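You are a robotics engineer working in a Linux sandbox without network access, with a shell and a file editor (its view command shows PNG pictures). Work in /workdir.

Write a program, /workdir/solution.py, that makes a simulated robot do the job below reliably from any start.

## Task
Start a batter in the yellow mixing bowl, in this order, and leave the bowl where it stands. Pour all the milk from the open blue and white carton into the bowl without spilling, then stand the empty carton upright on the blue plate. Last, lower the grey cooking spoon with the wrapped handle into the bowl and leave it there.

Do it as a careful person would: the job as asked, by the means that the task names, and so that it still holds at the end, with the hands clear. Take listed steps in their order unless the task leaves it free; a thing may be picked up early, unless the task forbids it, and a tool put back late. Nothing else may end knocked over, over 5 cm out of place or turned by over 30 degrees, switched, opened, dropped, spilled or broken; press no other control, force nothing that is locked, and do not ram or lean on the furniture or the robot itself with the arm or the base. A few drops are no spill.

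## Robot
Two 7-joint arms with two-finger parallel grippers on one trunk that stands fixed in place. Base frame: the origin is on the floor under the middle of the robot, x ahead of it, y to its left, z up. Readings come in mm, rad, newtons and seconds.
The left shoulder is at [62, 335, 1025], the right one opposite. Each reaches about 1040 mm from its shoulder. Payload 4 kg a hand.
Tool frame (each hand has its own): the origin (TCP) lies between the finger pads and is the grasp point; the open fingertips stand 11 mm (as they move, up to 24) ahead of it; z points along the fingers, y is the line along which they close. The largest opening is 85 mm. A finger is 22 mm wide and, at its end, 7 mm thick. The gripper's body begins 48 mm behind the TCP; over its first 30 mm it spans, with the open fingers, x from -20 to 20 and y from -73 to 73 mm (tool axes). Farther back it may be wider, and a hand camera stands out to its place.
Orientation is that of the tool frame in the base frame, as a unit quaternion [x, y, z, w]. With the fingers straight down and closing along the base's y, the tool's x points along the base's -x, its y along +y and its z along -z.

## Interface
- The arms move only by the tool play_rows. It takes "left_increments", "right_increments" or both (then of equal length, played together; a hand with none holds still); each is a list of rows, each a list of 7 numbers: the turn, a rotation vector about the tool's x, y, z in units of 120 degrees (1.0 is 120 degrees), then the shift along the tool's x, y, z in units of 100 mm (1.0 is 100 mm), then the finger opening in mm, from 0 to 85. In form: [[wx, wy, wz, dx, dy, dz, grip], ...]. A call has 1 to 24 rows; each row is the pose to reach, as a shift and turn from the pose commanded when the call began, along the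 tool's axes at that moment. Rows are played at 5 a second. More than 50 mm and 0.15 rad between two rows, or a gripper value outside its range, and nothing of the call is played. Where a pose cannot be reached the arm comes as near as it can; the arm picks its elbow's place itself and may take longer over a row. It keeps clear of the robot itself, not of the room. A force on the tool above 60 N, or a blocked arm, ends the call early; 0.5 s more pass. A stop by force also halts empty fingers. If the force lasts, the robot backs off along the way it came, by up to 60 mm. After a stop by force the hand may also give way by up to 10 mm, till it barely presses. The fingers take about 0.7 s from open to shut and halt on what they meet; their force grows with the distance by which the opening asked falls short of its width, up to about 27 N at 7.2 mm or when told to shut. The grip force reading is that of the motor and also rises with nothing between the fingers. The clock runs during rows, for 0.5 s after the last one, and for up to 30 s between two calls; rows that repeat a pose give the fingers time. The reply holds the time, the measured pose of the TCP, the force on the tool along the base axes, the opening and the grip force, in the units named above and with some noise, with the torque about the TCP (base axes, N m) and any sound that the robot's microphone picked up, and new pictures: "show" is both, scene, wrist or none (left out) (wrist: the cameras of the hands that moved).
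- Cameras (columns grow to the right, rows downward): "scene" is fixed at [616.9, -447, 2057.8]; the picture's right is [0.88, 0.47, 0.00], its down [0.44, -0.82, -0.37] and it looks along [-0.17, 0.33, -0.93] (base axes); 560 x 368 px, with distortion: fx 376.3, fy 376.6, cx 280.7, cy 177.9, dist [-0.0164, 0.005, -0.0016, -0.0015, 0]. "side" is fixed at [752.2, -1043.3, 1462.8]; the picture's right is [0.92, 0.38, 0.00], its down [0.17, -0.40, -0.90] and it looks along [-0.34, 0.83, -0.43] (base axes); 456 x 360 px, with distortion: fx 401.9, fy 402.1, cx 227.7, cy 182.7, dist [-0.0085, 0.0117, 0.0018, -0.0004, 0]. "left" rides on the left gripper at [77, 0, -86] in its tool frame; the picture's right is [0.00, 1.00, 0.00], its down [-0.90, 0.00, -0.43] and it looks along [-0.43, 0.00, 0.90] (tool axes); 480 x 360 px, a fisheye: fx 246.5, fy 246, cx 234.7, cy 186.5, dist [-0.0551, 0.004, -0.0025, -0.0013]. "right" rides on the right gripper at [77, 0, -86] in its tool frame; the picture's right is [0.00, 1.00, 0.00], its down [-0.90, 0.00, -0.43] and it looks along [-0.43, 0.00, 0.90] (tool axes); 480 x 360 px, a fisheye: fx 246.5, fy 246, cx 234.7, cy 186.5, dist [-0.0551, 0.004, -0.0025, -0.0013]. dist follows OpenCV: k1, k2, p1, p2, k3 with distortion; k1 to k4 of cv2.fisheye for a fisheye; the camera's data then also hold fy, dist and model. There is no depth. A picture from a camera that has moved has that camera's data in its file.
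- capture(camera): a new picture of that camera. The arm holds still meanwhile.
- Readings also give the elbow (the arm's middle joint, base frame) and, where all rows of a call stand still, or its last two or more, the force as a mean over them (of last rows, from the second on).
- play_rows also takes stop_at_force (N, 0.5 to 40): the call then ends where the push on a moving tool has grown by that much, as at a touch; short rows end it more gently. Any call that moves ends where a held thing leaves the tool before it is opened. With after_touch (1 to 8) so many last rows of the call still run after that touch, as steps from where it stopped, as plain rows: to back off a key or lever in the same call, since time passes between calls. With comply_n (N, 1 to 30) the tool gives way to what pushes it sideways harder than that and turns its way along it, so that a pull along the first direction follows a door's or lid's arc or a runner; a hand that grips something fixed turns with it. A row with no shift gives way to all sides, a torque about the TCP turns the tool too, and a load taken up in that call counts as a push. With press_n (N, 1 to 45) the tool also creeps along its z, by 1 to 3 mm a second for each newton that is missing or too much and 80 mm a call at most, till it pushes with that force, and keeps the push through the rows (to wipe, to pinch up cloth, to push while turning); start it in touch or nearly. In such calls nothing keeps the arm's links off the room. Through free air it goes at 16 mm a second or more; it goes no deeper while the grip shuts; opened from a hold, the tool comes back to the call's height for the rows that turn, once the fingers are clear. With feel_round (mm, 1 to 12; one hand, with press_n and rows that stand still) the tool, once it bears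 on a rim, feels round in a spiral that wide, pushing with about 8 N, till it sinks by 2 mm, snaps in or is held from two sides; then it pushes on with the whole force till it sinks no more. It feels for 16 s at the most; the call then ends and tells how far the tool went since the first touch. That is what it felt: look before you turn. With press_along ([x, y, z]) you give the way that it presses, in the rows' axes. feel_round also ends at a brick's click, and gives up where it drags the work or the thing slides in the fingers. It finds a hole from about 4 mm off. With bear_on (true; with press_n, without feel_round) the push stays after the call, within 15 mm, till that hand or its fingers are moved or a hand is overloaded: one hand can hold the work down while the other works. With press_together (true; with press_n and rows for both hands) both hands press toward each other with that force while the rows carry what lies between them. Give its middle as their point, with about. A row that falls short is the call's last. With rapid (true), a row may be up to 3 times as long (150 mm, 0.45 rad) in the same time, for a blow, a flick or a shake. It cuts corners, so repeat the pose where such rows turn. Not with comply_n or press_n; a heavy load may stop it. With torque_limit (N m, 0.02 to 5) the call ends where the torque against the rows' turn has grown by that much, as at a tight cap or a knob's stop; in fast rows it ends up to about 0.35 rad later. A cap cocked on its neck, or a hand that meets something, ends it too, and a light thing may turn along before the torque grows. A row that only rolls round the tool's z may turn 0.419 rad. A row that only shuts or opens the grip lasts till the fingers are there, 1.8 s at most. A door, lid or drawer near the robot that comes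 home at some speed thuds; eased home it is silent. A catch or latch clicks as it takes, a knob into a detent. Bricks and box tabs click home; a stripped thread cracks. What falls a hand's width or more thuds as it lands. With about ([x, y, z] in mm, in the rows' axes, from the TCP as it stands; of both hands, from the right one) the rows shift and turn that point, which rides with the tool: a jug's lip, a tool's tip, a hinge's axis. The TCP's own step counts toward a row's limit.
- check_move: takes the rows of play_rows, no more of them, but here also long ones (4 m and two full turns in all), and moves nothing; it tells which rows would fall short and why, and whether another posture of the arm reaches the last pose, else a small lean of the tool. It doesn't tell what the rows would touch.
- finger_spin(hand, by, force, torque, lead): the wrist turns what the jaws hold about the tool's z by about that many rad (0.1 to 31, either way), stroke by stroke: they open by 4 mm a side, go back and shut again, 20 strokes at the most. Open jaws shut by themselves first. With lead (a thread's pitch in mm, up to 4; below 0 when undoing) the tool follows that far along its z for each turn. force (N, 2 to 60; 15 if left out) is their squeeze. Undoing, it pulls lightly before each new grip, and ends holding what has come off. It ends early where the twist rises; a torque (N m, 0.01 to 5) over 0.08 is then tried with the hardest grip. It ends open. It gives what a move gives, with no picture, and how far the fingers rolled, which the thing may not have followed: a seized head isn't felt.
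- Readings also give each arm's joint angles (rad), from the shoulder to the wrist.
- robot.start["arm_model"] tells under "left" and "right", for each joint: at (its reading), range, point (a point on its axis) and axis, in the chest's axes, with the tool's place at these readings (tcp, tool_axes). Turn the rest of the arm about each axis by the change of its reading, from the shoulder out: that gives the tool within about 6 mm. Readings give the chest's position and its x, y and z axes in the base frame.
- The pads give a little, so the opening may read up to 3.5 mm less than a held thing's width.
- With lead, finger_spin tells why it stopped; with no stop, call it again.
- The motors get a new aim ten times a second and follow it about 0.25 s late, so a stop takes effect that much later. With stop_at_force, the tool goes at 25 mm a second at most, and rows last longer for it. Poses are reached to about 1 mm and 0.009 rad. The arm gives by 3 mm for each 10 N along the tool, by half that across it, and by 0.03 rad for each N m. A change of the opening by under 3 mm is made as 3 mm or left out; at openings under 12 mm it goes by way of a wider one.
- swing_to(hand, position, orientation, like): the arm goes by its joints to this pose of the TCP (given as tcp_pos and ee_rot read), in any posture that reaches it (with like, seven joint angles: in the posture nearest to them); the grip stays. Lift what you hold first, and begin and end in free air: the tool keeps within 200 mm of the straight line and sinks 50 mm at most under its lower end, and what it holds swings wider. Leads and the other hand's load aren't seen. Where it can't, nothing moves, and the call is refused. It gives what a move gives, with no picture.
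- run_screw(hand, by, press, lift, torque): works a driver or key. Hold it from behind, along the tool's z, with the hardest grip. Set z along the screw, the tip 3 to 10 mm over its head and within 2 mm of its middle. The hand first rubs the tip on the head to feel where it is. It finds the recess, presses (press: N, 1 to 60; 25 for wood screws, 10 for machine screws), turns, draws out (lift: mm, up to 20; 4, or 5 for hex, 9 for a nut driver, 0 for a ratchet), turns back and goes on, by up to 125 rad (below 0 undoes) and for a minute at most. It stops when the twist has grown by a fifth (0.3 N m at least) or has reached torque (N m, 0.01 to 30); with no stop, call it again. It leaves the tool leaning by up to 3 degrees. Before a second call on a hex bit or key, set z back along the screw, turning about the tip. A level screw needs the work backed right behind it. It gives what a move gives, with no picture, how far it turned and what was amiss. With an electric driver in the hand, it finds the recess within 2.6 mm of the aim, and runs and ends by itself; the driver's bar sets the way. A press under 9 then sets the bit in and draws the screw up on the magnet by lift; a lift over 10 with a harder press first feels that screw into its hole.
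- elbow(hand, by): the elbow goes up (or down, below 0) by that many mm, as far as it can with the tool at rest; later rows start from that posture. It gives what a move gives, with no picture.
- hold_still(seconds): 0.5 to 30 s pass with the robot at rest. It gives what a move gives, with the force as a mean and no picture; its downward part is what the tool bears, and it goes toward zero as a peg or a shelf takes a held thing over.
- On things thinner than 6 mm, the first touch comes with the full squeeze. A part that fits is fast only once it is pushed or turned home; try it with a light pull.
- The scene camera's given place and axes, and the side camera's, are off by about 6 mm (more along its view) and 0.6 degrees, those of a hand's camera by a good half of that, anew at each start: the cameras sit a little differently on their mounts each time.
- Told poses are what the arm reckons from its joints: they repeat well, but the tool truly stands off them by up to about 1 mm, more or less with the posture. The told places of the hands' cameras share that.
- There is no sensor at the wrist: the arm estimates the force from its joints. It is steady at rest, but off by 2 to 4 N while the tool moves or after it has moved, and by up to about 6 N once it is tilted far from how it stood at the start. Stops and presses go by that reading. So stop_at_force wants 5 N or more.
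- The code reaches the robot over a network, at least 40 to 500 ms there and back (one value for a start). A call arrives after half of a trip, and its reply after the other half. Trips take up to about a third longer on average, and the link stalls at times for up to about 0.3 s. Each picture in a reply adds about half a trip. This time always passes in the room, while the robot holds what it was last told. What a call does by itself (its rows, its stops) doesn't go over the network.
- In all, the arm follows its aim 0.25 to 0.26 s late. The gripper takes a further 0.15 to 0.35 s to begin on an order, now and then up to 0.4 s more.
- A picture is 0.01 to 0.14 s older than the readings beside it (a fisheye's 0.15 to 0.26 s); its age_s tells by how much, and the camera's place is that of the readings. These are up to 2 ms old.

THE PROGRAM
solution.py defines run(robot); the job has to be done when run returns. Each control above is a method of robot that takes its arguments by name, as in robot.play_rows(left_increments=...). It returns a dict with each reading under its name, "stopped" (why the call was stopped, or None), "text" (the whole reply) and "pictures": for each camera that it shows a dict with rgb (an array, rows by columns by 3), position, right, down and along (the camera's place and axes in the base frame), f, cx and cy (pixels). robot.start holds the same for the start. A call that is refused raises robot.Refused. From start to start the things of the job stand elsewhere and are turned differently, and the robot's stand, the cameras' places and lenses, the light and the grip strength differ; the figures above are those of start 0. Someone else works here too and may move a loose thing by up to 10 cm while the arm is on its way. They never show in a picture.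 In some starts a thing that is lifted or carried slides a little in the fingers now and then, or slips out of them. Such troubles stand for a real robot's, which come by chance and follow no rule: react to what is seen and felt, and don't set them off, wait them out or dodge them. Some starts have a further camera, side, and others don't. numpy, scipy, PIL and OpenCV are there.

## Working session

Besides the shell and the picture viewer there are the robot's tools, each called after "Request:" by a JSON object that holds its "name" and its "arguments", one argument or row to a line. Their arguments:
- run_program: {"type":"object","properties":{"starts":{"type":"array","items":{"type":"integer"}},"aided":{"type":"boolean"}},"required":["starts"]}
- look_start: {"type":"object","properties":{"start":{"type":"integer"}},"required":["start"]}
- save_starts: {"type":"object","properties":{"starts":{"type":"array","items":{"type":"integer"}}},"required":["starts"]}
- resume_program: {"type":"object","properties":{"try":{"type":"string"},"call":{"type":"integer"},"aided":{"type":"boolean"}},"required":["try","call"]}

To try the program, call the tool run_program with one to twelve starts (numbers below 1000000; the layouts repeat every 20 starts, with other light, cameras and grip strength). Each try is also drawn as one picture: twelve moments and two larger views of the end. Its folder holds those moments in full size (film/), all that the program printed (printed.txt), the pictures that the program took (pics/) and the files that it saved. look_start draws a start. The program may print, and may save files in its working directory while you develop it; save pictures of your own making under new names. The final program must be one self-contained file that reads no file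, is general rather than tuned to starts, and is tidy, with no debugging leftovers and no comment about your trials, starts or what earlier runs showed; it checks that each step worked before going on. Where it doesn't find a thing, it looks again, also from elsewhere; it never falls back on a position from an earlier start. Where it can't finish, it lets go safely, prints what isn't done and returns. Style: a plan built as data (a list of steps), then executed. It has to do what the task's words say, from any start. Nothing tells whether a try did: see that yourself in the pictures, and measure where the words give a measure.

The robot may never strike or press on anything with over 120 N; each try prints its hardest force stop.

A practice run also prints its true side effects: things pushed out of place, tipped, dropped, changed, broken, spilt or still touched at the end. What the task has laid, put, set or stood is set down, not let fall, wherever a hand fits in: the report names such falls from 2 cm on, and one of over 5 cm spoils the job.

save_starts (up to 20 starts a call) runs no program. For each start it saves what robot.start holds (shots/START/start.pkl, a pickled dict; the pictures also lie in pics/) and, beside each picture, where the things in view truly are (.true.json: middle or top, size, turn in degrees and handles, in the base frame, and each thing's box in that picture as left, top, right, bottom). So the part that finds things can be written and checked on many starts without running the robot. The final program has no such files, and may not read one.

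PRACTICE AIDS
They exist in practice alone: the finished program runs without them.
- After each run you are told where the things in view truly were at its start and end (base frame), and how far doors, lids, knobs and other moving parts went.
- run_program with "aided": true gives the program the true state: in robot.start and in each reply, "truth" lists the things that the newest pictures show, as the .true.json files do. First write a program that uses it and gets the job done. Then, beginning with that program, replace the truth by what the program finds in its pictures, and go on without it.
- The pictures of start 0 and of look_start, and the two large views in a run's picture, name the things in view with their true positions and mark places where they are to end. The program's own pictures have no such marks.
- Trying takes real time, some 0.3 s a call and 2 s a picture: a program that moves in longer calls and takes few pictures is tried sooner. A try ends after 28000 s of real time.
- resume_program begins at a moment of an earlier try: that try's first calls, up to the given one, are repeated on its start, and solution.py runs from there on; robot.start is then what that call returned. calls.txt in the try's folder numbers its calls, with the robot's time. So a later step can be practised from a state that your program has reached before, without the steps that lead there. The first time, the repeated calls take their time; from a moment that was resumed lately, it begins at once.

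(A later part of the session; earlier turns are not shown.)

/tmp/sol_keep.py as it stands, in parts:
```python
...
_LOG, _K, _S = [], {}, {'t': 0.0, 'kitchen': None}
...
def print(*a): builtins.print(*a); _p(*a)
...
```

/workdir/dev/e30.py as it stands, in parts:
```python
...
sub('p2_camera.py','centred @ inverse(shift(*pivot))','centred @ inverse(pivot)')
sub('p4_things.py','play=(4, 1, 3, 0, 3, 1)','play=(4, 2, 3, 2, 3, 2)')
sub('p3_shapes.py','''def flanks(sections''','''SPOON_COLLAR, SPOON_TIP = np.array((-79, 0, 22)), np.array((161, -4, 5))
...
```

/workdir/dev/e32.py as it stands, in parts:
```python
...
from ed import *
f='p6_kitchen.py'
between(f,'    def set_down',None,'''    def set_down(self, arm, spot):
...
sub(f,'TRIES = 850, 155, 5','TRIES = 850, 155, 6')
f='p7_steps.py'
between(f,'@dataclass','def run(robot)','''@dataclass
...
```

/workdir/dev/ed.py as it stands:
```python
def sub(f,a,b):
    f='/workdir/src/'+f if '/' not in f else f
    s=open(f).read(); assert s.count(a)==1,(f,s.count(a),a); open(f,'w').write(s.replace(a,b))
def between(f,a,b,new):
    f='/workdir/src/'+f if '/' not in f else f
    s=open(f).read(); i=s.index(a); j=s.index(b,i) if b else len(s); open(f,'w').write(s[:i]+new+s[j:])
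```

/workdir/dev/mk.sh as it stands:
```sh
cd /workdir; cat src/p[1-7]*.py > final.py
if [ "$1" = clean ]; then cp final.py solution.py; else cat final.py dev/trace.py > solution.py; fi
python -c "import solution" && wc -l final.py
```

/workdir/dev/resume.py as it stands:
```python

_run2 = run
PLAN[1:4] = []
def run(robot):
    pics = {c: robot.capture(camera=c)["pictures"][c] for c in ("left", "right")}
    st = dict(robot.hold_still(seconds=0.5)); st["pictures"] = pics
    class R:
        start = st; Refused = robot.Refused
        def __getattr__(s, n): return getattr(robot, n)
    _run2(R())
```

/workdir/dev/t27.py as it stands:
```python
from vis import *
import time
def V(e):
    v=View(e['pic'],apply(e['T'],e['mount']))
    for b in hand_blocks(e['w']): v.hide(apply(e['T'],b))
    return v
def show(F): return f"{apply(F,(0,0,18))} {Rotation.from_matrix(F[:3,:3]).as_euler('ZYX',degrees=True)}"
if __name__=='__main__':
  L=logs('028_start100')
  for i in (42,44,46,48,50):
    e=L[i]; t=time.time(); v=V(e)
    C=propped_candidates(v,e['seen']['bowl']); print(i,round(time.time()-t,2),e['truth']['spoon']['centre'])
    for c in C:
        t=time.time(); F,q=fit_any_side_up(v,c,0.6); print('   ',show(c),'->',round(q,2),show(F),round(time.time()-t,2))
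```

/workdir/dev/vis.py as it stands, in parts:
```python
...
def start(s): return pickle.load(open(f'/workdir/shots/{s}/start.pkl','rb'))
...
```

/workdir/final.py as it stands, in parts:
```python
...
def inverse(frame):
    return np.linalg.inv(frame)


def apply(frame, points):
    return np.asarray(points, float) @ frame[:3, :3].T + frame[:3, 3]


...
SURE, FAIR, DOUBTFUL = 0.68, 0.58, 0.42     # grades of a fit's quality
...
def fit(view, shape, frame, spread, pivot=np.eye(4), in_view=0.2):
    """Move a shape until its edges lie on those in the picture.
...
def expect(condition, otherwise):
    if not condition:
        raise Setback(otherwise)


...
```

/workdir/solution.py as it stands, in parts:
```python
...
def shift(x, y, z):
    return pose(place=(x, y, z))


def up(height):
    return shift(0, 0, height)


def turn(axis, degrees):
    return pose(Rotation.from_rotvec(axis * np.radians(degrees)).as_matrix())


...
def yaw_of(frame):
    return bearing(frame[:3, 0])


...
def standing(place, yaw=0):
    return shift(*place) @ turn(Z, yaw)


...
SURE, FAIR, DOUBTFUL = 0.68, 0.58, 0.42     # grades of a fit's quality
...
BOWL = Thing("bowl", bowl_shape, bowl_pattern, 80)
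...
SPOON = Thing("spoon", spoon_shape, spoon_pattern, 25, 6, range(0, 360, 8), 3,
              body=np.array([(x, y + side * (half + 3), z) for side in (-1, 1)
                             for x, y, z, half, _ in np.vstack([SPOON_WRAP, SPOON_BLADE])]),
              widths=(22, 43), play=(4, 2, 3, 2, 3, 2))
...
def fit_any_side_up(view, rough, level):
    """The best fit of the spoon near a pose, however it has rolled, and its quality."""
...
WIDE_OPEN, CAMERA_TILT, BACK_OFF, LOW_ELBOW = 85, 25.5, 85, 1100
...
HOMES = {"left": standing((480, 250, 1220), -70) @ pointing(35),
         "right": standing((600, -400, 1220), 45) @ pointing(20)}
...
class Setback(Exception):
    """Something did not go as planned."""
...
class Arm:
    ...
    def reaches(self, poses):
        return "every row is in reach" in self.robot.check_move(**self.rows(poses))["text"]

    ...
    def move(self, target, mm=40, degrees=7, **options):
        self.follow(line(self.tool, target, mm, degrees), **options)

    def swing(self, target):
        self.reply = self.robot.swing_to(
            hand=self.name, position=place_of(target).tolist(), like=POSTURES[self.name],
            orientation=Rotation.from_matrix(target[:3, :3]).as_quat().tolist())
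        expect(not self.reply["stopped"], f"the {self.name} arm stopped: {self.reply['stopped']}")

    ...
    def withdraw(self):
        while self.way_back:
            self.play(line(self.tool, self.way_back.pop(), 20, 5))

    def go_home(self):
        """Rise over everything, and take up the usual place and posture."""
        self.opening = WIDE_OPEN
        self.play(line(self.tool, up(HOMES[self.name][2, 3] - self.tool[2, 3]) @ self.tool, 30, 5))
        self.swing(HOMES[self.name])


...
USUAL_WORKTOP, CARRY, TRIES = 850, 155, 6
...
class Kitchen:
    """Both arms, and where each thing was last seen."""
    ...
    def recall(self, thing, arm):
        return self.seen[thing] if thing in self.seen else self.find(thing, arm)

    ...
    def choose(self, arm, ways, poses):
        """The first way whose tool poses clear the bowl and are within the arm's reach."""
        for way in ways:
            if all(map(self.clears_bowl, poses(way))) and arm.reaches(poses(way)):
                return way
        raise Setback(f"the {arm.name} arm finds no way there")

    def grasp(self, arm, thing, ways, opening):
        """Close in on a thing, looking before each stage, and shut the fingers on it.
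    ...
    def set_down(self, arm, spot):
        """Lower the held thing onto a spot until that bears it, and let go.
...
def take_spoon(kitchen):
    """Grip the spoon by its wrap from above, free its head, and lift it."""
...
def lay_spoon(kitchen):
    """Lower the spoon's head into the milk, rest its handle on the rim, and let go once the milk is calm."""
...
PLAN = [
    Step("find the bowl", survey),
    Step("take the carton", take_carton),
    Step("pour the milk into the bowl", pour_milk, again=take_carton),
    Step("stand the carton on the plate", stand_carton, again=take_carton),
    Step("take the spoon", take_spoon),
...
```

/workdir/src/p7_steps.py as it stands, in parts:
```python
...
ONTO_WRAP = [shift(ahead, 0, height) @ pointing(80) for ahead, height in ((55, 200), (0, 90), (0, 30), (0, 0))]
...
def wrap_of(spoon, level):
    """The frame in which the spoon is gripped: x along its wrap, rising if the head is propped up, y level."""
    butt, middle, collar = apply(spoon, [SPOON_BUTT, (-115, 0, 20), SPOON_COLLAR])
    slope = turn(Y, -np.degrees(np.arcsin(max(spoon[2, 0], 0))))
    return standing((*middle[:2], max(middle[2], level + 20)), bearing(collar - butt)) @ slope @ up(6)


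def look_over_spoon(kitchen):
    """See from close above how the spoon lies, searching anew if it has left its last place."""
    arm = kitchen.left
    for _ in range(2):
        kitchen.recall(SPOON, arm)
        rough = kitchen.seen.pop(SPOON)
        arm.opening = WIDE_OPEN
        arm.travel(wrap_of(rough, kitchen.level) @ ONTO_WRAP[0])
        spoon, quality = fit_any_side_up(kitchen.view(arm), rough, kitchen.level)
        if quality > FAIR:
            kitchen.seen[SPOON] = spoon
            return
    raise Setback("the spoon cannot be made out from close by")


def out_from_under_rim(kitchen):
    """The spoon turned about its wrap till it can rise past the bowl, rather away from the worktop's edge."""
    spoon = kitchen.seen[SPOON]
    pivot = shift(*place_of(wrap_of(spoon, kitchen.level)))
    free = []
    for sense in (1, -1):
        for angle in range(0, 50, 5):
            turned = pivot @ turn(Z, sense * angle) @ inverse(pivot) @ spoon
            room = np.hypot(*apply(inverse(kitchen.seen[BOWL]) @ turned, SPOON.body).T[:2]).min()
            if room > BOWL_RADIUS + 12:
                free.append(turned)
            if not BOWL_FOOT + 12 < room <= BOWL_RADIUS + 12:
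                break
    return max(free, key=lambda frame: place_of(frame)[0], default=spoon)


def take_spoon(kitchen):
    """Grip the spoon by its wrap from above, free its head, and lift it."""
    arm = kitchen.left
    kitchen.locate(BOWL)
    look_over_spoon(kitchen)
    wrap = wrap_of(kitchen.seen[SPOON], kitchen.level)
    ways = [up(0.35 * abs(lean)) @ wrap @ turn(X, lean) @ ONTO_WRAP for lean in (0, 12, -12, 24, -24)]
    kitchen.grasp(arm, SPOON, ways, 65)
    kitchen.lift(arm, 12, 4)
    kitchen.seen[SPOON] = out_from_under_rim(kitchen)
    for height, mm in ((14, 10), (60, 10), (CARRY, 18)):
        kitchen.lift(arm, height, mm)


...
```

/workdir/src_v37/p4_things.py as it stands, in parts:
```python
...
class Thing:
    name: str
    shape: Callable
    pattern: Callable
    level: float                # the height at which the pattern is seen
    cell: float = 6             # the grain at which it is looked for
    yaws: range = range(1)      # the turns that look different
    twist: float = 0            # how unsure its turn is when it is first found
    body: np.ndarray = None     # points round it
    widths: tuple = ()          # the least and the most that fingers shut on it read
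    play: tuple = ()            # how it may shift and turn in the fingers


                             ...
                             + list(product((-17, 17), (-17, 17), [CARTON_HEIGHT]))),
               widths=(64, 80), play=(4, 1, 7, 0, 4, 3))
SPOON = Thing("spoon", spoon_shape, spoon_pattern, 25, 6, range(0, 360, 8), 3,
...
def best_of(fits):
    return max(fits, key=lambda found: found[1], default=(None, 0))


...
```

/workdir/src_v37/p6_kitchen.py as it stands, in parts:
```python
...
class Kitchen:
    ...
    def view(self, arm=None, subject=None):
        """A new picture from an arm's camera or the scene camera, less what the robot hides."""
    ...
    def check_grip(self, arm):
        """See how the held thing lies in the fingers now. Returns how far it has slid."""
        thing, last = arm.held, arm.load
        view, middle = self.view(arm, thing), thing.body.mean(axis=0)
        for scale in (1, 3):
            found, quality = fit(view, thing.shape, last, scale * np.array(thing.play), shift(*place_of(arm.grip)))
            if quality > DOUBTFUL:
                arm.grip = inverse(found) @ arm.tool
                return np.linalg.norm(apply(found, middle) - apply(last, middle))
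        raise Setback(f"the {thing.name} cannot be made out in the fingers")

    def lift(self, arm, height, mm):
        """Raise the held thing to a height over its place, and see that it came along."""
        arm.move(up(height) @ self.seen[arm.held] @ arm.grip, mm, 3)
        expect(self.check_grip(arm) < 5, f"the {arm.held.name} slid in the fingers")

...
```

```bash
cd /workdir/dev; python - <<'E'
from ed import *
between('p6_kitchen.py','''        view, middle = self.view(arm, thing), thing.body.mean(axis=0)''','''    def lift(self''','''        view, middle = self.view(arm, thing), thing.body.mean(axis=0)
        fits = [fit(view, thing.shape, last, thing.play, arm.grip)]
        if best_of(fits)[1] <= SURE:
            fits.append(fit(view, thing.shape, last, 3 * np.array(thing.play), arm.grip))
        found, quality = best_of(fits)
        expect(quality > DOUBTFUL, f"the {thing.name} cannot be made out in the fingers")
        arm.grip = inverse(found) @ arm.tool
        return np.linalg.norm(apply(found, middle) - apply(last, middle))

''')
sub('p4_things.py','play=(4, 1, 7, 0, 4, 3)','play=(7, 1, 4, 3, 4, 0)')
sub('p4_things.py',"# how it may shift and turn in the fingers","# how it may shift and turn in the fingers, in the tool's axes")
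E
cd ..; sed 's/ el \[.*//' runs/036_start103/trace.txt | cut -c1-190 | awk '/take_spoon/{f=1} f' | sed -n 1,100p
```

```text
       #26 take_spoon/locate/glance left fit bowl q0.82 [541.2  -9.8 905.8] yaw 0 lean 0.0 pitch -0 ERR [ 3.2  1.2 -0.2] true yaw 90.0 tilt 0
 104.3 take_spoon/look_over_spoon/travel play_ l [ 600  294 1086] w85.2 F[0.3, 0.8, -0.5] 
 105.2 take_spoon/look_over_spoon/travel play_ l [ 614  311 1075] w85.2 F[-1.2, 0.1, -1.0] 
       #27 take_spoon/look_over_spoon left anyside spoon q0.85 [589.6 257.9 866.1] yaw -113 lean 0.5 pitch 0 ERR [ 1.6 -0.1 -1.9] true yaw -112.0 tilt 8
 107.0 take_spoon/grasp play_ l [ 612  312 1075] w85.2 F[-0.8, 0.6, -1.0] 
       #28 take_spoon/grasp/glance left fit spoon q0.82 [588.5 257.  866.1] yaw -112 lean 0.5 pitch 0 ERR [ 0.5 -1.  -1.9] true yaw -112.0 tilt 8
 112.6 take_spoon/grasp play_ l [632 362 965] w65.2 F[-0.1, 0.3, 1.8] 
       #29 take_spoon/grasp/glance left fit spoon q0.95 [588.7 257.7 866.1] yaw -112 lean 0.5 pitch 0 ERR [ 0.7 -0.3 -1.9] true yaw -112.0 tilt 8
 115.7 take_spoon/grasp play_ l [632 364 906] w65.2 F[-0.6, 0.5, 0.9] 
       #30 take_spoon/grasp/glance left fit spoon q0.85 [588.7 258.1 866.1] yaw -112 lean 0.5 pitch 0 ERR [ 0.7  0.1 -1.9] true yaw -112.0 tilt 8
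 117.6 take_spoon/grasp play_ l [632 364 875] w65.2 F[-0.1, 0.2, 0.7] 
 119.5 take_spoon/grasp/set_fingers play_ l [632 364 876] w36.0 F[-0.5, -0.3, -0.1] 
       #31 take_spoon/grasp/check_grip left fit spoon q0.88 [588.5 257.6 868.7] yaw -112 lean 0.6 pitch 0 ERR [ 0.5 -0.4  0.7] true yaw -112.0 tilt 7
 120.8 take_spoon/lift play_ l [632 365 885] w36.0 F[1.2, 0.3, -0.8] 
       #32 take_spoon/lift/check_grip left fit spoon q1.00 [588.6 258.1 877.9] yaw -112 lean 0.5 pitch 0 ERR [ 0.6 -0.9 -0.1] true yaw -112.0 tilt 8
 123.8 take_spoon/lift play_ l [632 364 888] w35.6 F[0.5, 1.6, 2.1] 
       #33 take_spoon/lift/check_grip left fit spoon q0.87 [650.6 250.3 869.1] yaw -81 lean 2.6 pitch 1 ERR [ 1.6 -0.7  1.1] true yaw -81.0 tilt 6
Trying to take the spoon: the spoon slid in the fingers.
 124.9 clear_hand/set_down play_ l [633 364 888] w35.6 F[0.1, 0.6, 2.3] 
 126.2 clear_hand/set_down play_ l [632 364 888] w35.6 F[-0.8, -0.1, 0.9] STOP stopped in row 4 (left hand): the force on the tool changed 
 127.4 clear_hand/set_down/let_go/set_fingers play_ l [632 364 888] w41.2 F[-0.7, -0.5, -0.4] 
 128.6 clear_hand/set_down/let_go/set_fingers play_ l [632 364 888] w65.2 F[-0.7, -0.7, -0.3] 
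 130.8 clear_hand/set_down/let_go play_ l [632 378 972] w65.2 F[0.2, 0.1, -1.0] 
 132.5 clear_hand/withdraw play_ l [ 632  378 1091] w65.2 F[0.3, 1.2, 0.0] 
 133.8 clear_hand/go_home play_ l [ 631  378 1159] w85.2 F[-0.6, 0.7, 0.1] 
 137.7 clear_hand/go_home/swing swing l [ 480  250 1220] w85.2 F[0.1, 2.8, -0.8] 
 138.5 clear_hand/go_home play_ r [ 600 -400 1220] w83.2 F[-0.9, -3.3, -0.3] 
 139.3 clear_hand/go_home/swing swing r [ 600 -400 1220] w83.2 F[-0.8, -3.3, -0.5] 
       #34 take_spoon/locate/glance left fit bowl q0.97 [541.3 -10.5 905.8] yaw 0 lean 0.0 pitch -0 ERR [ 3.3  0.5 -0.2] true yaw 90.0 tilt 0
 141.4 take_spoon/look_over_spoon/travel play_ l [ 645  309 1074] w85.2 F[-1.8, 0.6, 0.3] 
       #35 take_spoon/look_over_spoon left anyside spoon q0.87 [659.5 254.2 866.1] yaw -77 lean 0.5 pitch 0 ERR [ 3.5  2.2 -1.9] true yaw -77.0 tilt 8
 143.1 take_spoon/grasp play_ l [ 646  310 1075] w85.2 F[-0.3, 0.5, 0.5] 
       #36 take_spoon/grasp/glance left fit spoon q0.84 [657.8 251.3 866.1] yaw -77 lean 0.5 pitch 0 ERR [ 1.8 -0.7 -1.9] true yaw -77.0 tilt 8
 148.7 take_spoon/grasp play_ l [632 363 966] w65.2 F[-1.1, 1.0, 1.0] 
       #37 take_spoon/grasp/glance left fit spoon q0.94 [657.3 251.7 866.1] yaw -77 lean 0.5 pitch 0 ERR [ 1.3 -0.3 -1.9] true yaw -77.0 tilt 8
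 151.9 take_spoon/grasp play_ l [632 364 905] w65.2 F[0.6, 0.6, -0.1] 
       #38 take_spoon/grasp/glance left fit spoon q0.83 [657.2 252.1 866.1] yaw -77 lean 0.5 pitch 0 ERR [ 1.2  0.1 -1.9] true yaw -77.0 tilt 8
 153.8 take_spoon/grasp play_ l [632 364 876] w65.2 F[-0.1, 0.8, 0.8] 
 155.2 take_spoon/grasp/set_fingers play_ l [632 364 876] w35.6 F[-0.1, 0.8, 1.1] 
       #39 take_spoon/grasp/check_grip left fit spoon q0.97 [657.2 251.6 868.2] yaw -77 lean 0.6 pitch 0 ERR [ 0.2 -0.4  0.2] true yaw -77.0 tilt 8
 156.4 take_spoon/lift play_ l [631 364 886] w35.6 F[-0.1, 0.4, -1.4] 
       #40 take_spoon/lift/check_grip left fit spoon q1.00 [657.3 251.5 878.7] yaw -77 lean 0.8 pitch 1 ERR [ 1.3 -0.5 -0.3] true yaw -77.0 tilt 8
 157.3 take_spoon/lift play_ l [631 364 887] w35.6 F[-0.6, 0.3, -0.2] 
       #41 take_spoon/lift/check_grip left fit spoon q0.97 [657.3 251.5 879. ] yaw -77 lean 1.6 pitch 1 ERR [ 1.3 -0.5 -0. ] true yaw -77.0 tilt 7
 159.1 take_spoon/lift play_ l [632 364 934] w35.6 F[0.5, 0.0, -0.9] 
       #42 take_spoon/lift/check_grip left fit spoon q0.97 [656.4 251.4 926.9] yaw -78 lean 0.7 pitch 0 ERR [ 0.4 -0.6 -0.1] true yaw -77.0 tilt 9
 161.2 take_spoon/lift play_ l [ 631  364 1029] w0.0 F[-0.2, 0.8, -0.8] STOP stopped in row 6 (left hand): the held thing left the tool; 
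 162.7 take_spoon/lift/wait hold_ l [ 631  365 1029] w0.0 F[-0.2, 1.0, -0.7] 
Trying to take the spoon: the spoon slipped out of the fingers.
 164.2 clear_hand/let_go/set_fingers play_ l [ 631  365 1029] w6.0 F[-0.1, 1.0, -0.6] 
 165.8 clear_hand/let_go/set_fingers play_ l [ 631  365 1029] w65.6 F[-0.1, 1.0, -0.6] 
 167.9 clear_hand/let_go play_ l [ 628  378 1112] w65.6 F[0.8, 0.2, 0.1] 
 169.6 clear_hand/withdraw play_ l [ 625  379 1193] w65.6 F[0.4, 1.1, 0.1] 
 170.7 clear_hand/go_home play_ l [ 625  378 1195] w85.2 F[-0.4, 0.4, 0.3] 
 174.6 clear_hand/go_home/swing swing l [ 480  250 1220] w85.2 F[-0.3, 1.1, 0.0] 
 175.4 clear_hand/go_home play_ r [ 600 -400 1220] w83.2 F[-1.5, -3.3, -1.1] 
 176.2 clear_hand/go_home/swing swing r [ 600 -400 1220] w83.2 F[-1.6, -3.1, -1.0] 
       #43 take_spoon/locate/glance left fit bowl q0.96 [541.4 -10.7 905.8] yaw 0 lean 0.0 pitch -0 ERR [ 3.4  0.3 -0.2] true yaw 90.0 tilt 0
 178.6 take_spoon/look_over_spoon/travel play_ l [ 644  308 1075] w85.2 F[-0.6, 1.0, -0.4] 
       #44 take_spoon/look_over_spoon left anyside spoon q0.27 [651.2 272.8 867. ] yaw -89 lean 164.4 pitch 4 ERR [-15.8   7.8  -1. ] true yaw -96.0 tilt 8
       #45 take_spoon/look_over_spoon/recall/find/spot left search spoon q0.86 [669.2 263.9 867.4] yaw -97 lean 0.0 pitch -0 ERR [ 2.2 -1.1 -0.6] true yaw -96.0 tilt 8
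 181.5 take_spoon/look_over_spoon/travel play_ l [ 675  323 1076] w85.2 F[0.4, 0.4, 0.3] 
       #46 take_spoon/look_over_spoon left anyside spoon q0.87 [668.3 263.  866.1] yaw -97 lean 0.5 pitch 0 ERR [ 1.3 -2.  -1.9] true yaw -96.0 tilt 8
 183.2 take_spoon/grasp play_ l [ 676  322 1075] w85.2 F[0.7, 1.0, 0.8] 
       #47 take_spoon/grasp/glance left fit spoon q0.87 [667.9 264.2 866.1] yaw -97 lean 0.5 pitch 0 ERR [ 0.9 -0.8 -1.9] true yaw -96.0 tilt 8
 188.9 take_spoon/grasp play_ l [681 377 965] w65.2 F[1.1, 1.2, 0.6] 
       #48 take_spoon/grasp/glance left fit spoon q0.92 [668.1 263.6 866.1] yaw -97 lean 0.5 pitch 0 ERR [ 1.1 -1.4 -1.9] true yaw -96.0 tilt 8
 192.0 take_spoon/grasp play_ l [682 378 906] w65.2 F[1.2, 0.7, 0.4] 
       #49 take_spoon/grasp/glance left fit spoon q0.85 [667.7 264.5 866.1] yaw -97 lean 0.5 pitch 0 ERR [ 0.7 -0.5 -1.9] true yaw -96.0 tilt 8
 194.0 take_spoon/grasp play_ l [680 378 875] w65.2 F[1.4, 0.6, 1.6] 
 195.9 take_spoon/grasp/set_fingers play_ l [681 378 876] w36.0 F[0.0, 0.9, 1.0] 
       #50 take_spoon/grasp/check_grip left fit spoon q0.97 [668.  263.8 868.3] yaw -96 lean 1.6 pitch 1 ERR [ 1.  -1.2  0.3] true yaw -96.0 tilt 7
 197.2 take_spoon/lift play_ l [682 378 884] w36.0 F[0.3, 0.8, -0.5] 
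       #51 take_spoon/lift/check_grip left fit spoon q1.00 [669.3 263.4 877.1] yaw -96 lean 0.9 pitch 0 ERR [ 1.3 -0.6  0.1] true yaw -96.0 tilt 9
 198.2 take_spoon/lift play_ l [681 378 888] w36.0 F[0.5, -0.3, -0.7] 
       #52 take_spoon/lift/check_grip left fit spoon q0.97 [678.2 263.  880.3] yaw -92 lean 1.0 pitch 1 ERR [ 1.2 -1.  -0.7] true yaw -91.0 tilt 10
 199.9 take_spoon/lift play_ l [680 379 934] w36.0 F[0.6, 0.4, -1.6] 
       #53 take_spoon/lift/check_grip left fit spoon q0.94 [677.5 263.4 926.4] yaw -92 lean 0.5 pitch 0 ERR [ 0.5 -0.6 -0.6] true yaw -91.0 tilt 9
 201.8 take_spoon/lift play_ l [ 681  378 1028] w36.0 F[0.7, 0.8, -0.5] 
       #54 take_spoon/lift/check_grip left fit spoon q0.97 [ 678.   262.7 1019.8] yaw -92 lean 0.9 pitch 1 ERR [ 1.  -1.3 -0.2] true yaw -92.0 tilt 9
       #55 locate/glance left fit bowl q0.00 [541.4 -10.7 905.8] yaw 0 lean 0.0 pitch -0 ERR [ 3.4  0.3 -0.2] true yaw 90.0 tilt 0
       #55 locate/spot left search bowl q0.00 
       #56 locate/glance scene fit bowl q1.00 [541.  -10.6 905.8] yaw 0 lean 0.0 pitch -0 ERR [ 3.   0.4 -0.2] true yaw 90.0 tilt 0
TEST DROP at row 3 of 15
 203.9  play_ l [ 605  281 1070] w70.4 F[-0.4, 1.4, 0.2] 
 205.5 set_fingers play_ l [ 605  280 1070] w0.0 F[0.0, 1.0, 0.9] 
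Trying to lower the spoon into the bowl: the spoon slipped out of the fingers.
 206.7 clear_hand/let_go/set_fingers play_ l [ 606  281 1069] w6.0 F[-1.3, 0.7, 0.9] 
 208.4 clear_hand/let_go/set_fingers play_ l [ 606  281 1070] w65.2 F[-1.5, 0.8, 1.0] 
 210.6 clear_hand/let_go play_ l [ 607  284 1154] w65.2 F[-0.4, 0.2, 0.0] 
 212.3 clear_hand/withdraw play_ l [ 606  285 1186] w65.2 F[-0.5, 0.2, -0.1] 
 213.3 clear_hand/go_home play_ l [ 605  284 1189] w85.2 F[-0.3, 0.4, -0.1] 
 217.0 clear_hand/go_home/swing swing l [ 480  250 1220] w85.2 F[1.5, 2.4, -0.8] 
 217.7 clear_hand/go_home play_ r [ 600 -400 1220] w83.2 F[0.0, -4.3, -0.6] 
 218.5 clear_hand/go_home/swing swing r [ 600 -400 1220] w83.2 F[-0.1, -4.3, -0.6] 
       #57 take_spoon/locate/glance left fit bowl q0.96 [541.6 -10.8 905.8] yaw 0 lean 0.0 pitch -0 ERR [ 3.6  0.2 -0.2] true yaw 90.0 tilt 0
 221.7 take_spoon/look_over_spoon/travel play_ l [ 679  320 1074] w85.2 F[0.9, 0.6, 0.6] 
       #58 take_spoon/look_over_spoon left anyside spoon q0.13 [690.  261.  866.1] yaw -90 lean 0.5 pitch 0 ERR [-23.   81.   -4.9] true yaw -69.0 tilt 143
       #59 take_spoon/look_over_spoon/recall/find/spot left search spoon q0.53 [718.8 177.9 867.4] yaw -69 lean 0.0 pitch -0 ERR [ 5.8 -2.1 -3.6] true yaw -69.0 tilt 143
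       #59 take_spoon/look_over_spoon/recall/find/spot/search_fallen/best_of left anyside spoon q0.81 [715.5 176.8 867.9] yaw -69 lean 134.9 pitch 2 ERR [ 2.5 -3.2 -3.1] true yaw -69.0 tilt 
```

```bash
cd /workdir; sed -n 14,60p runs/038_start200/calls.txt | tr '\n' ';'; ls runs/038_start200/pics | grep png | tr '\n' ' '; cd dev; python - <<'E'
from t27 import *
D='/workdir/runs/038_start200/pics/'
fs=sorted(glob.glob(D+'*right.png'))[4:10]
cv2.imwrite('../pics/z.png',np.vstack([np.hstack([cv2.imread(f) for f in fs[k:k+3]]) for k in (0,3)])); print(fs)
E
```

```text
14 41.3 s play_rows;15 41.7 s capture;16 43.4 s play_rows;17 45.6 s play_rows;18 46.0 s capture;19 48.0 s play_rows;20 48.4 s capture;21 51.1 s play_rows;22 51.6 s capture;23 53.3 s play_rows;24 55.0 s swing_to;25 56.1 s play_rows;26 58.9 s play_rows;27 60.4 s play_rows;28 62.0 s play_rows;29 63.2 s play_rows;30 65.8 s play_rows;31 67.9 s play_rows;32 69.4 s play_rows;33 70.9 s play_rows;34 76.4 s swing_to;35 76.8 s check_move;36 77.2 s check_move;37 80.4 s play_rows;38 80.8 s capture;39 88.2 s play_rows;40 88.6 s capture;41 91.8 s play_rows;42 92.2 s capture;43 95.2 s play_rows;44 95.6 s capture;45 97.5 s play_rows;46 99.6 s play_rows;47 100.0 s capture;48 101.9 s play_rows;49 102.4 s capture;50 104.5 s play_rows;51 104.9 s capture;52 107.5 s play_rows;53 107.9 s capture;54 108.5 s check_move;55 110.2 s play_rows;56 110.6 s capture;57 111.2 s check_move;58 115.1 s play_rows;59 117.3 s play_rows;60 117.8 s capture;000_left.png 000_right.png 000_scene.png 000_side.png 001_scene.png 006_left.png 007_left.png 012_right.png 015_right.png 017_right.png 020_right.png 023_right.png 026_right.png 028_right.png 050_right.png 053_right.png 055_right.png 058_right.png 061_right.png 064_right.png 066_right.png 069_right.png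 072_left.png 077_right.png 078_left.png 081_right.png 082_left.png 083_left.png 099_left.png 101_right.png 104_left.png 108_right.png 109_left.png 111_right.png 112_left.png 120_right.png 125_left.png 126_left.png 131_left.png 134_left.png 137_left.png 139_left.png 142_left.png 144_left.png 147_left.png 149_left.png 151_left.png 152_left.png 153_scene.png 156_left.png 157_left.png 159_left.png 160_left.png 174_left.png 176_left.png 179_left.png 181_left.png ['/workdir/runs/038_start200/pics/020_right.png', '/workdir/runs/038_start200/pics/023_right.png', '/workdir/runs/038_start200/pics/026_right.png', '/workdir/runs/038_start200/pics/028_right.png', '/workdir/runs/038_start200/pics/050_right.png', '/workdir/runs/038_start200/pics/053_right.png']
```

View /workdir/pics/z.png

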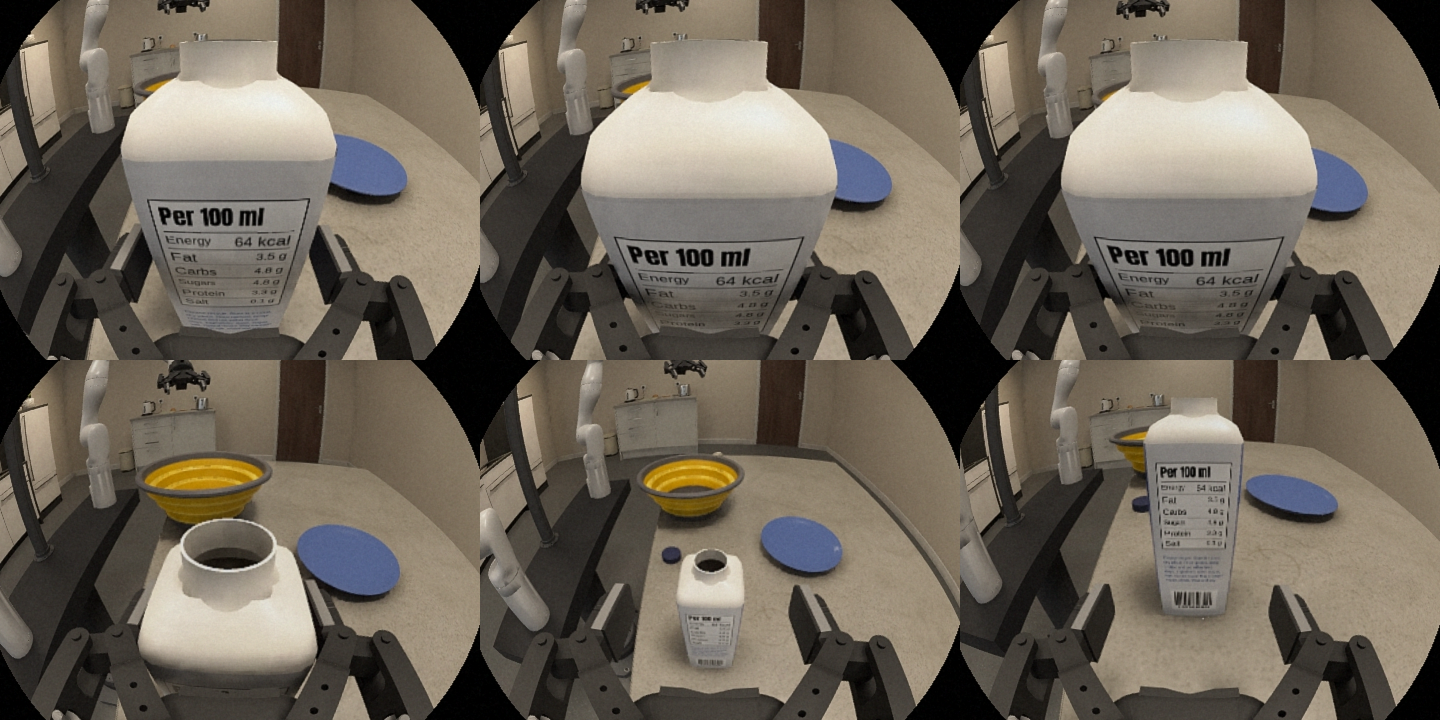

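View /workdir/runs/038_start200/film.png

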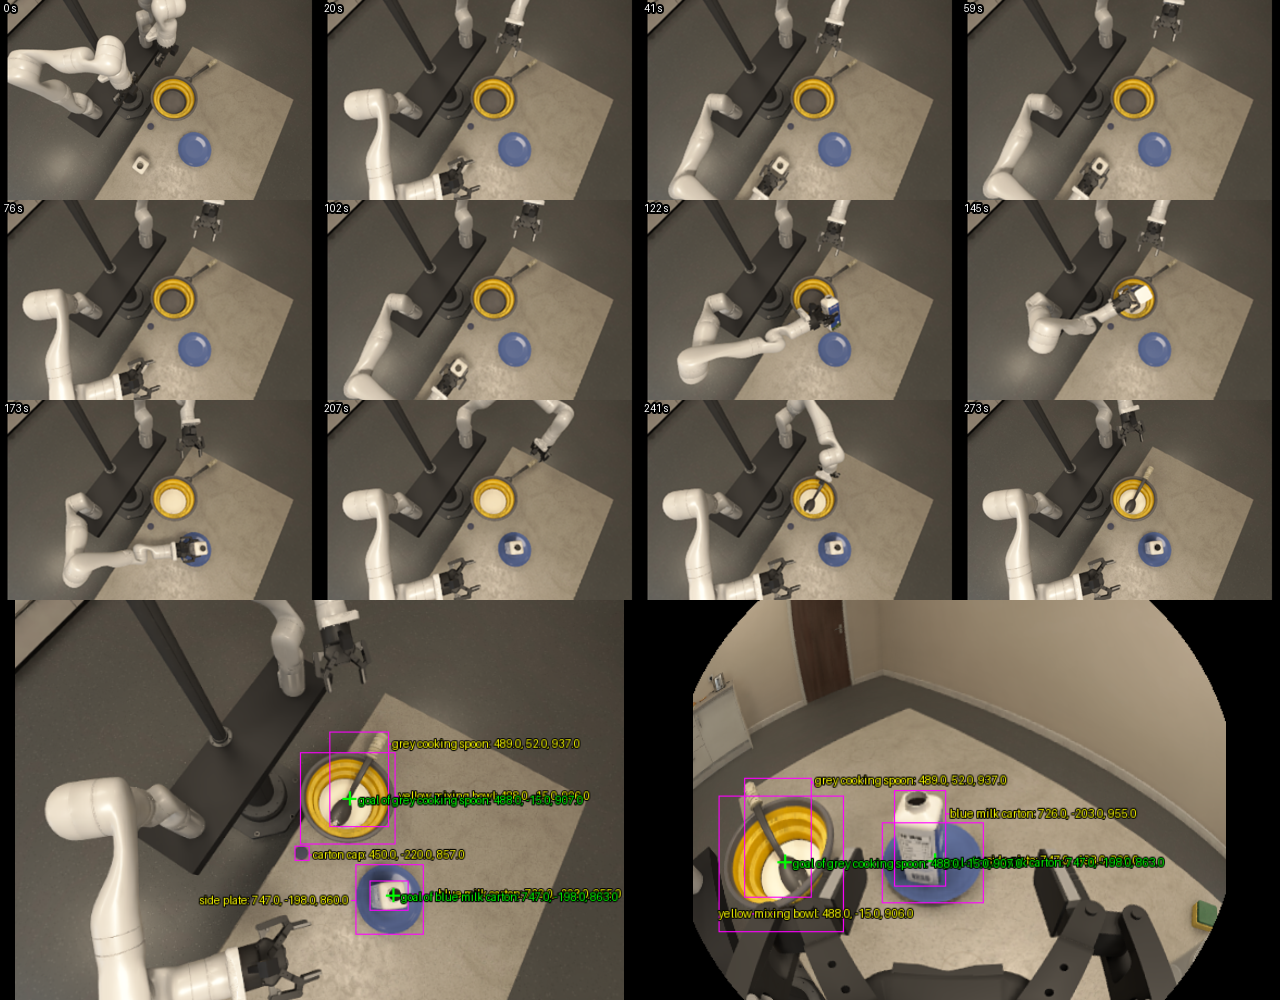

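```bash
cd /workdir/dev; python - <<'E'
from ed import *
between('p7_steps.py','def look_over_spoon','def out_from_under_rim','''def ways_to_spoon(spoon, level):
    """The ways to take the spoon by its wrap from above, the most upright first."""
    wrap = wrap_of(spoon, level)
    return [up(0.35 * abs(lean)) @ wrap @ turn(X, lean) @ ONTO_WRAP for lean in (0, 12, -12, 24, -24, 36, -36)]


def look_over_spoon(kitchen):
    """See from close above how the spoon lies, searching anew if it has left its last place."""
    arm = kitchen.left
    for _ in range(2):
        kitchen.recall(SPOON, arm)
        rough = kitchen.seen.pop(SPOON)
        arm.opening = WIDE_OPEN
        arm.move(kitchen.choose(arm, ways_to_spoon(rough, kitchen.level), lambda way: [way[0]])[0])
        spoon, quality = fit_any_side_up(kitchen.view(arm), rough, kitchen.level)
        if quality > FAIR:
            kitchen.seen[SPOON] = spoon
            return
    raise Setback("the spoon cannot be made out from close by")


''')
sub('p7_steps.py','''    wrap = wrap_of(kitchen.seen[SPOON], kitchen.level)
    ways = [up(0.35 * abs(lean)) @ wrap @ turn(X, lean) @ ONTO_WRAP for lean in (0, 12, -12, 24, -24)]
    kitchen.grasp(arm, SPOON, ways, 65)''','''    kitchen.grasp(arm, SPOON, ways_to_spoon(kitchen.seen[SPOON], kitchen.level), 65)''')
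E
cat > probe.py <<'E'

def run(robot):
    k = Kitchen(robot); arm = k.left
    arm.swing(HOMES["left"]); k.right.swing(HOMES["right"])
    k.seen[BOWL] = standing((538, -400, 850))
    leans = (0, 12, -12, 24, -24, 36, -36)
    for yaw in (-180, -150, -112, -80, -50, -20, 20, 150):
        print('yaw', yaw)
        for y in (150, 300, 420):
            out = []
            for x in (450, 550, 650, 730, 810, 900):
                spoon = standing((x, y, 850), yaw) @ shift(115, 0, 0)
                ok = '  -'
                for lean, way in zip(leans, ways_to_spoon(spoon, 850)):
                    if arm.reaches([*way, up(CARRY) @ way[-1]]): ok = '%3d' % lean; break
                out.append(ok)
            print('  y', y, ' '.join(out))
E
cd ..; bash dev/mk.sh clean; cat dev/probe.py >> solution.py
```

```text
1138 final.py
```

Request:
{"name": "run_program", "arguments": {
  "starts": [4],
  "aided": true
}}

```text
start 4: the program ran to its end; ended at 51 s after 502 calls; force stops 0; side effects: none; picture: runs/039_start4/film.png
truly, at the start (base frame, mm): blue milk carton middle [592.0, -442.0, 948.0], turned 16.0 degrees; yellow mixing bowl middle [588.0, -61.0, 906.0], turned 90.0 degrees; side plate middle [954.0, -80.0, 860.0], turned 106.0 degrees; grey cooking spoon middle [638.0, 208.0, 868.0], turned -112.0 degrees
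truly, at the end (base frame, mm): blue milk carton middle [592.0, -442.0, 948.0], turned 16.0 degrees; yellow mixing bowl middle [588.0, -61.0, 906.0], turned 90.0 degrees; side plate middle [954.0, -80.0, 860.0], turned 106.0 degrees; grey cooking spoon middle [638.0, 208.0, 868.0], turned -112.0 degrees; carton cap middle [550.0, -270.0, 857.0], turned 90.0 degrees
yaw -180
  y 150   0   0  12   -   -   -
  y 300   0   0   0   -   -   -
  y 420   0   0   -   -   -   -
yaw -150
  y 150   0   0   0  24   -   -
  y 300   0   0   0  24   -   -
  y 420   0   0   0  36   -   -
yaw -112
  y 150   0   0   0  12  24   -
  y 300   0   0   0  12  24   -
  y 420   0   0   0  12  36   -
yaw -80
  y 150   0   0   0  12  24  36
  y 300   0   0   0  12  24  36
  y 420   0   0   0  12  24  36
yaw -50
  y 150   0   0   0  12  36   -
  y 300   0   0   0  12  24  36
  y 420   0   0   0  12  24  36
yaw -20
  y 150   0   0   0   -   -   -
  y 300   0   0   0  12   -   -
  y 420   0   0   0  12  36   -
yaw 20
  y 150   0   0   0 -12 -36   -
  y 300   0   0   0 -12   -   -
  y 420   0   0   0 -24   -   -
yaw 150
  y 150   0   0   -   -   -   -
  y 300   0   0 -24   -   -   -
  y 420   0 -12 -36   -   -   -
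```

```bash
cd /workdir; bash dev/mk.sh; cat dev/resume.py >> solution.py; cat > dev/far.py <<'E'

# ======== development only: sets the spoon down somewhere else first ========
def _elsewhere(kitchen):
    if not _S.get('moved'):
        _S['moved'] = True
        arm = kitchen.left
        rng = np.random.default_rng(int(kitchen.robot.start['pictures']['scene']['rgb'].sum()))
        wrap = wrap_of(kitchen.seen[SPOON], kitchen.level)
        dx = rng.uniform(740, 815) - wrap[0, 3]
        spot = shift(dx, rng.uniform(-30, 0), 0) @ shift(*wrap[:3, 3]) @ turn(Z, rng.uniform(-112, -70) - yaw_of(wrap)) @ shift(*-wrap[:3, 3]) @ kitchen.seen[SPOON]
        print('TEST wrap to', apply(spot, (-115, 0, 20)), yaw_of(spot))
        pivot = shift(*wrap[:3, 3])
        old = kitchen.seen[SPOON]
        kitchen.set_down(arm, old); arm.withdraw()
        way = ways_to_spoon(old, kitchen.level)[3 if spot[0, 3] < 760 else 5]
        kitchen.grasp(arm, SPOON, [way], 65)
        arm.move(up(25) @ arm.tool, 8); arm.move(up(25) @ spot @ arm.grip, 15, 4)
        kitchen.set_down(arm, spot); arm.withdraw(); arm.go_home()
        kitchen.seen[SPOON] = old
        take_spoon(kitchen)
    lay_spoon(kitchen)
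PLAN[5].action = _elsewhere
PLAN[1:4] = []
E
```

```text
1138 final.py
```

Request:
{"name": "resume_program", "arguments": {
  "try": "038_start204",
  "call": 129,
  "aided": true
}}

```text
start 204: the program ran to its end; ended at 326 s after 59 calls; force stops 0; side effects: none; picture: runs/040_start204/film.png
truly, at the start (base frame, mm): blue milk carton middle [592.0, -442.0, 948.0], turned 16.0 degrees; yellow mixing bowl middle [588.0, -61.0, 906.0], turned 90.0 degrees; side plate middle [954.0, -80.0, 860.0], turned 106.0 degrees; grey cooking spoon middle [638.0, 208.0, 868.0], turned -112.0 degrees
truly, at the end (base frame, mm): blue milk carton middle [957.0, -83.0, 955.0], turned 40.0 degrees; yellow mixing bowl middle [587.0, -64.0, 906.0], turned 89.0 degrees; side plate middle [954.0, -80.0, 860.0], turned 106.0 degrees; grey cooking spoon middle [588.0, 1.0, 935.0], turned -91.0 degrees; carton cap middle [550.0, -270.0, 857.0], turned 90.0 degrees
truly, parts that move: middle shallow island drawer slides from 0 (shut) to 430 (open) mm: 0 at the start, 0 to 0 on the way, 0 at the end; left shallow island drawer slides from 0 (shut) to 430 (open) mm: 0 at the start, 0 to 0 on the way, 0 at the end
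The milk and the spoon are in the bowl, and the carton stands on the plate.
```

```bash
cd /workdir; sed 's/ el \[.*//' runs/040_start204/trace.txt | cut -c1-190 | sed -n 8,70p; bash dev/mk.sh; cat dev/far.py >> solution.py
```

```text
       #2 survey/glance left fit bowl q0.97 [589.8 -62.8 908. ] yaw 0 lean 0.0 pitch -0 ERR [ 1.8 -1.8  2. ] true yaw 90.0 tilt 0
       #3 take_spoon/locate/glance left fit bowl q0.92 [589.8 -62.7 908. ] yaw 0 lean 0.0 pitch -0 ERR [ 1.8 -1.7  2. ] true yaw 90.0 tilt 0
      no reach take_spoon/look_over_spoon/choose/reaches left hand would fall short: row 1 (row 1: joint 4, 6 at its end (1 is at the shoulder); sh
 251.2 take_spoon/look_over_spoon play_ l [ 679  263 1078] w85.2 F[0.0, 1.0, 1.0] 
       #4 take_spoon/look_over_spoon left anyside spoon q0.80 [712.9 199.4 868.3] yaw -96 lean 0.5 pitch 0 ERR [ 0.9 -2.6  0.3] true yaw -97.0 tilt 8
      no reach take_spoon/grasp/choose/reaches left hand would fall short: row 1, 5 (row 1: joint 4 at its end (1 is at the shoulder); sh
 254.3 take_spoon/grasp play_ l [ 677  263 1077] w85.2 F[-0.1, 0.8, 1.5] 
       #5 take_spoon/grasp/glance left fit spoon q0.74 [712.4 198.9 868.3] yaw -96 lean 0.5 pitch 0 ERR [ 0.4 -3.1  0.3] true yaw -97.0 tilt 8
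 260.9 take_spoon/grasp play_ l [707 316 970] w65.1 F[0.0, 1.2, 0.7] 
       #6 take_spoon/grasp/glance left fit spoon q0.78 [712.3 199.6 868.3] yaw -96 lean 0.5 pitch 0 ERR [ 0.3 -2.4  0.3] true yaw -97.0 tilt 8
 264.8 take_spoon/grasp play_ l [719 315 911] w65.1 F[1.2, 0.7, 1.7] 
       #7 take_spoon/grasp/glance left fit spoon q0.73 [712.9 199.7 868.3] yaw -96 lean 0.5 pitch 0 ERR [ 0.9 -2.3  0.3] true yaw -97.0 tilt 8
 267.6 take_spoon/grasp play_ l [725 314 882] w65.1 F[1.9, 2.1, 2.0] 
 269.8 take_spoon/grasp/set_fingers play_ l [725 314 882] w34.5 F[0.4, 1.4, 1.5] 
       #8 take_spoon/grasp/check_grip left fit spoon q0.92 [715.2 200.3 865.2] yaw -97 lean 1.3 pitch 1 ERR [ 1.2 -0.7 -2.8] true yaw -98.0 tilt 8
 272.1 take_spoon/lift play_ l [726 315 896] w34.5 F[-0.6, 2.4, -0.5] 
       #9 take_spoon/lift/check_grip left fit spoon q1.00 [714.2 200.3 882.1] yaw -97 lean 2.3 pitch -0 ERR [ 0.2 -1.7  0.1] true yaw -98.0 tilt 8
 274.1 take_spoon/lift play_ l [724 315 897] w34.5 F[0.2, 1.8, 0.7] 
       #10 take_spoon/lift/check_grip left fit spoon q0.97 [723.5 199.7 883.9] yaw -92 lean 1.4 pitch 0 ERR [-0.5 -1.3 -0.1] true yaw -92.0 tilt 5
 276.7 take_spoon/lift play_ l [724 315 942] w34.5 F[0.2, 0.4, 0.2] 
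       #11 take_spoon/lift/check_grip left fit spoon q0.94 [725.  199.5 929.1] yaw -92 lean 1.3 pitch -0 ERR [-1.  -1.5  2.1] true yaw -91.0 tilt 4
 279.4 take_spoon/lift play_ l [ 724  316 1036] w34.5 F[-0.3, 0.4, 1.1] 
       #12 take_spoon/lift/check_grip left fit spoon q0.94 [ 724.9  200.  1023.8] yaw -92 lean 0.7 pitch 0 ERR [-1.1 -2.   2.8] true yaw -91.0 tilt 3
       #13 lay_spoon/bring/locate/glance left fit bowl q0.00 [589.8 -62.7 908. ] yaw 0 lean 0.0 pitch -0 ERR [ 1.8 -1.7  2. ] true yaw 90.0 tilt 0
       #13 lay_spoon/bring/locate/spot left search bowl q0.00 
       #14 lay_spoon/bring/locate/glance scene fit bowl q1.00 [589.7 -63.4 908. ] yaw 0 lean 0.0 pitch -0 ERR [ 1.7 -2.4  2. ] true yaw 90.0 tilt 0
 284.7 lay_spoon/bring play_ l [ 585  147 1111] w33.6 F[1.1, 1.0, -0.3] 
       #15 lay_spoon/bring/check_grip left fit spoon q0.94 [ 587.4   40.7 1066. ] yaw -91 lean 17.2 pitch 17 ERR [-0.6 -1.3  1. ] true yaw -91.0 tilt 17
       #16 lay_spoon/bring/locate/glance left fit bowl q0.87 [589.2 -61.7 908. ] yaw 0 lean 0.0 pitch -0 ERR [ 1.2 -0.7  2. ] true yaw 90.0 tilt 0
 287.6 lay_spoon/bring play_ l [ 585  112 1064] w33.6 F[-0.6, 1.2, 3.1] 
       #17 lay_spoon/bring/check_grip left fit spoon q0.94 [590.2  19.9 995. ] yaw -89 lean 30.3 pitch 30 ERR [ 0.2 -0.1  0. ] true yaw -90.0 tilt 30
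       #18 lay_spoon/bring/locate/glance left fit bowl q0.74 [588.5 -62.7 908. ] yaw 0 lean 0.0 pitch -0 ERR [ 0.5 -1.7  2. ] true yaw 90.0 tilt 0
 291.6 lay_spoon play_ l [ 585  109 1015] w33.6 F[0.2, -1.3, 2.6] 
 293.7 lay_spoon play_ l [ 585   97 1006] w33.6 F[0.5, 3.8, 1.0] 
 295.9 lay_spoon play_ l [586 100 995] w33.6 F[-0.5, 1.9, 5.1] 
 303.9 lay_spoon/wait hold_ r [ 600 -400 1220] w82.8 F[1.5, 1.1, -2.1] 
      TRUTH moved spoon [588.0, 0.0, 939.0] -91.0 -> [588.0, 1.0, 935.0] -91.0 28
 305.8 lay_spoon/let_go/set_fingers play_ l [586 100 995] w39.3 F[0.0, 0.8, 1.2] 
 307.5 lay_spoon/let_go/set_fingers play_ l [586 100 995] w65.1 F[-0.2, 0.5, 1.4] 
 310.1 lay_spoon/let_go play_ l [ 562   86 1073] w65.1 F[0.2, 1.4, 2.6] 
 312.2 lay_spoon/withdraw play_ l [ 562   85 1192] w65.1 F[-0.5, 1.3, 1.4] 
 315.7 lay_spoon/travel play_ l [ 440  136 1174] w85.2 F[1.4, 1.5, 2.8] 
 318.1 lay_spoon/check_spoon/wait hold_ r [ 600 -400 1220] w82.8 F[1.9, 1.9, -1.4] 
       #19 lay_spoon/check_spoon left fit spoon q0.79 [594.   -5.1 927.7] yaw -92 lean 22.2 pitch 22 ERR [ 6.  -6.1 -7.3] true yaw -91.0 tilt 28
 320.1 lay_spoon/check_spoon/wait hold_ r [ 600 -400 1220] w82.8 F[1.9, 2.0, -1.4] 
 322.3 lay_spoon/check_spoon/wait hold_ r [ 600 -400 1220] w82.8 F[1.9, 2.0, -1.4] 
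 324.9 lay_spoon/check_spoon/wait hold_ r [ 600 -400 1220] w82.8 F[1.9, 2.0, -1.4] 
The milk and the spoon are in the bowl, and the carton stands on the plate.
1138 final.py
```

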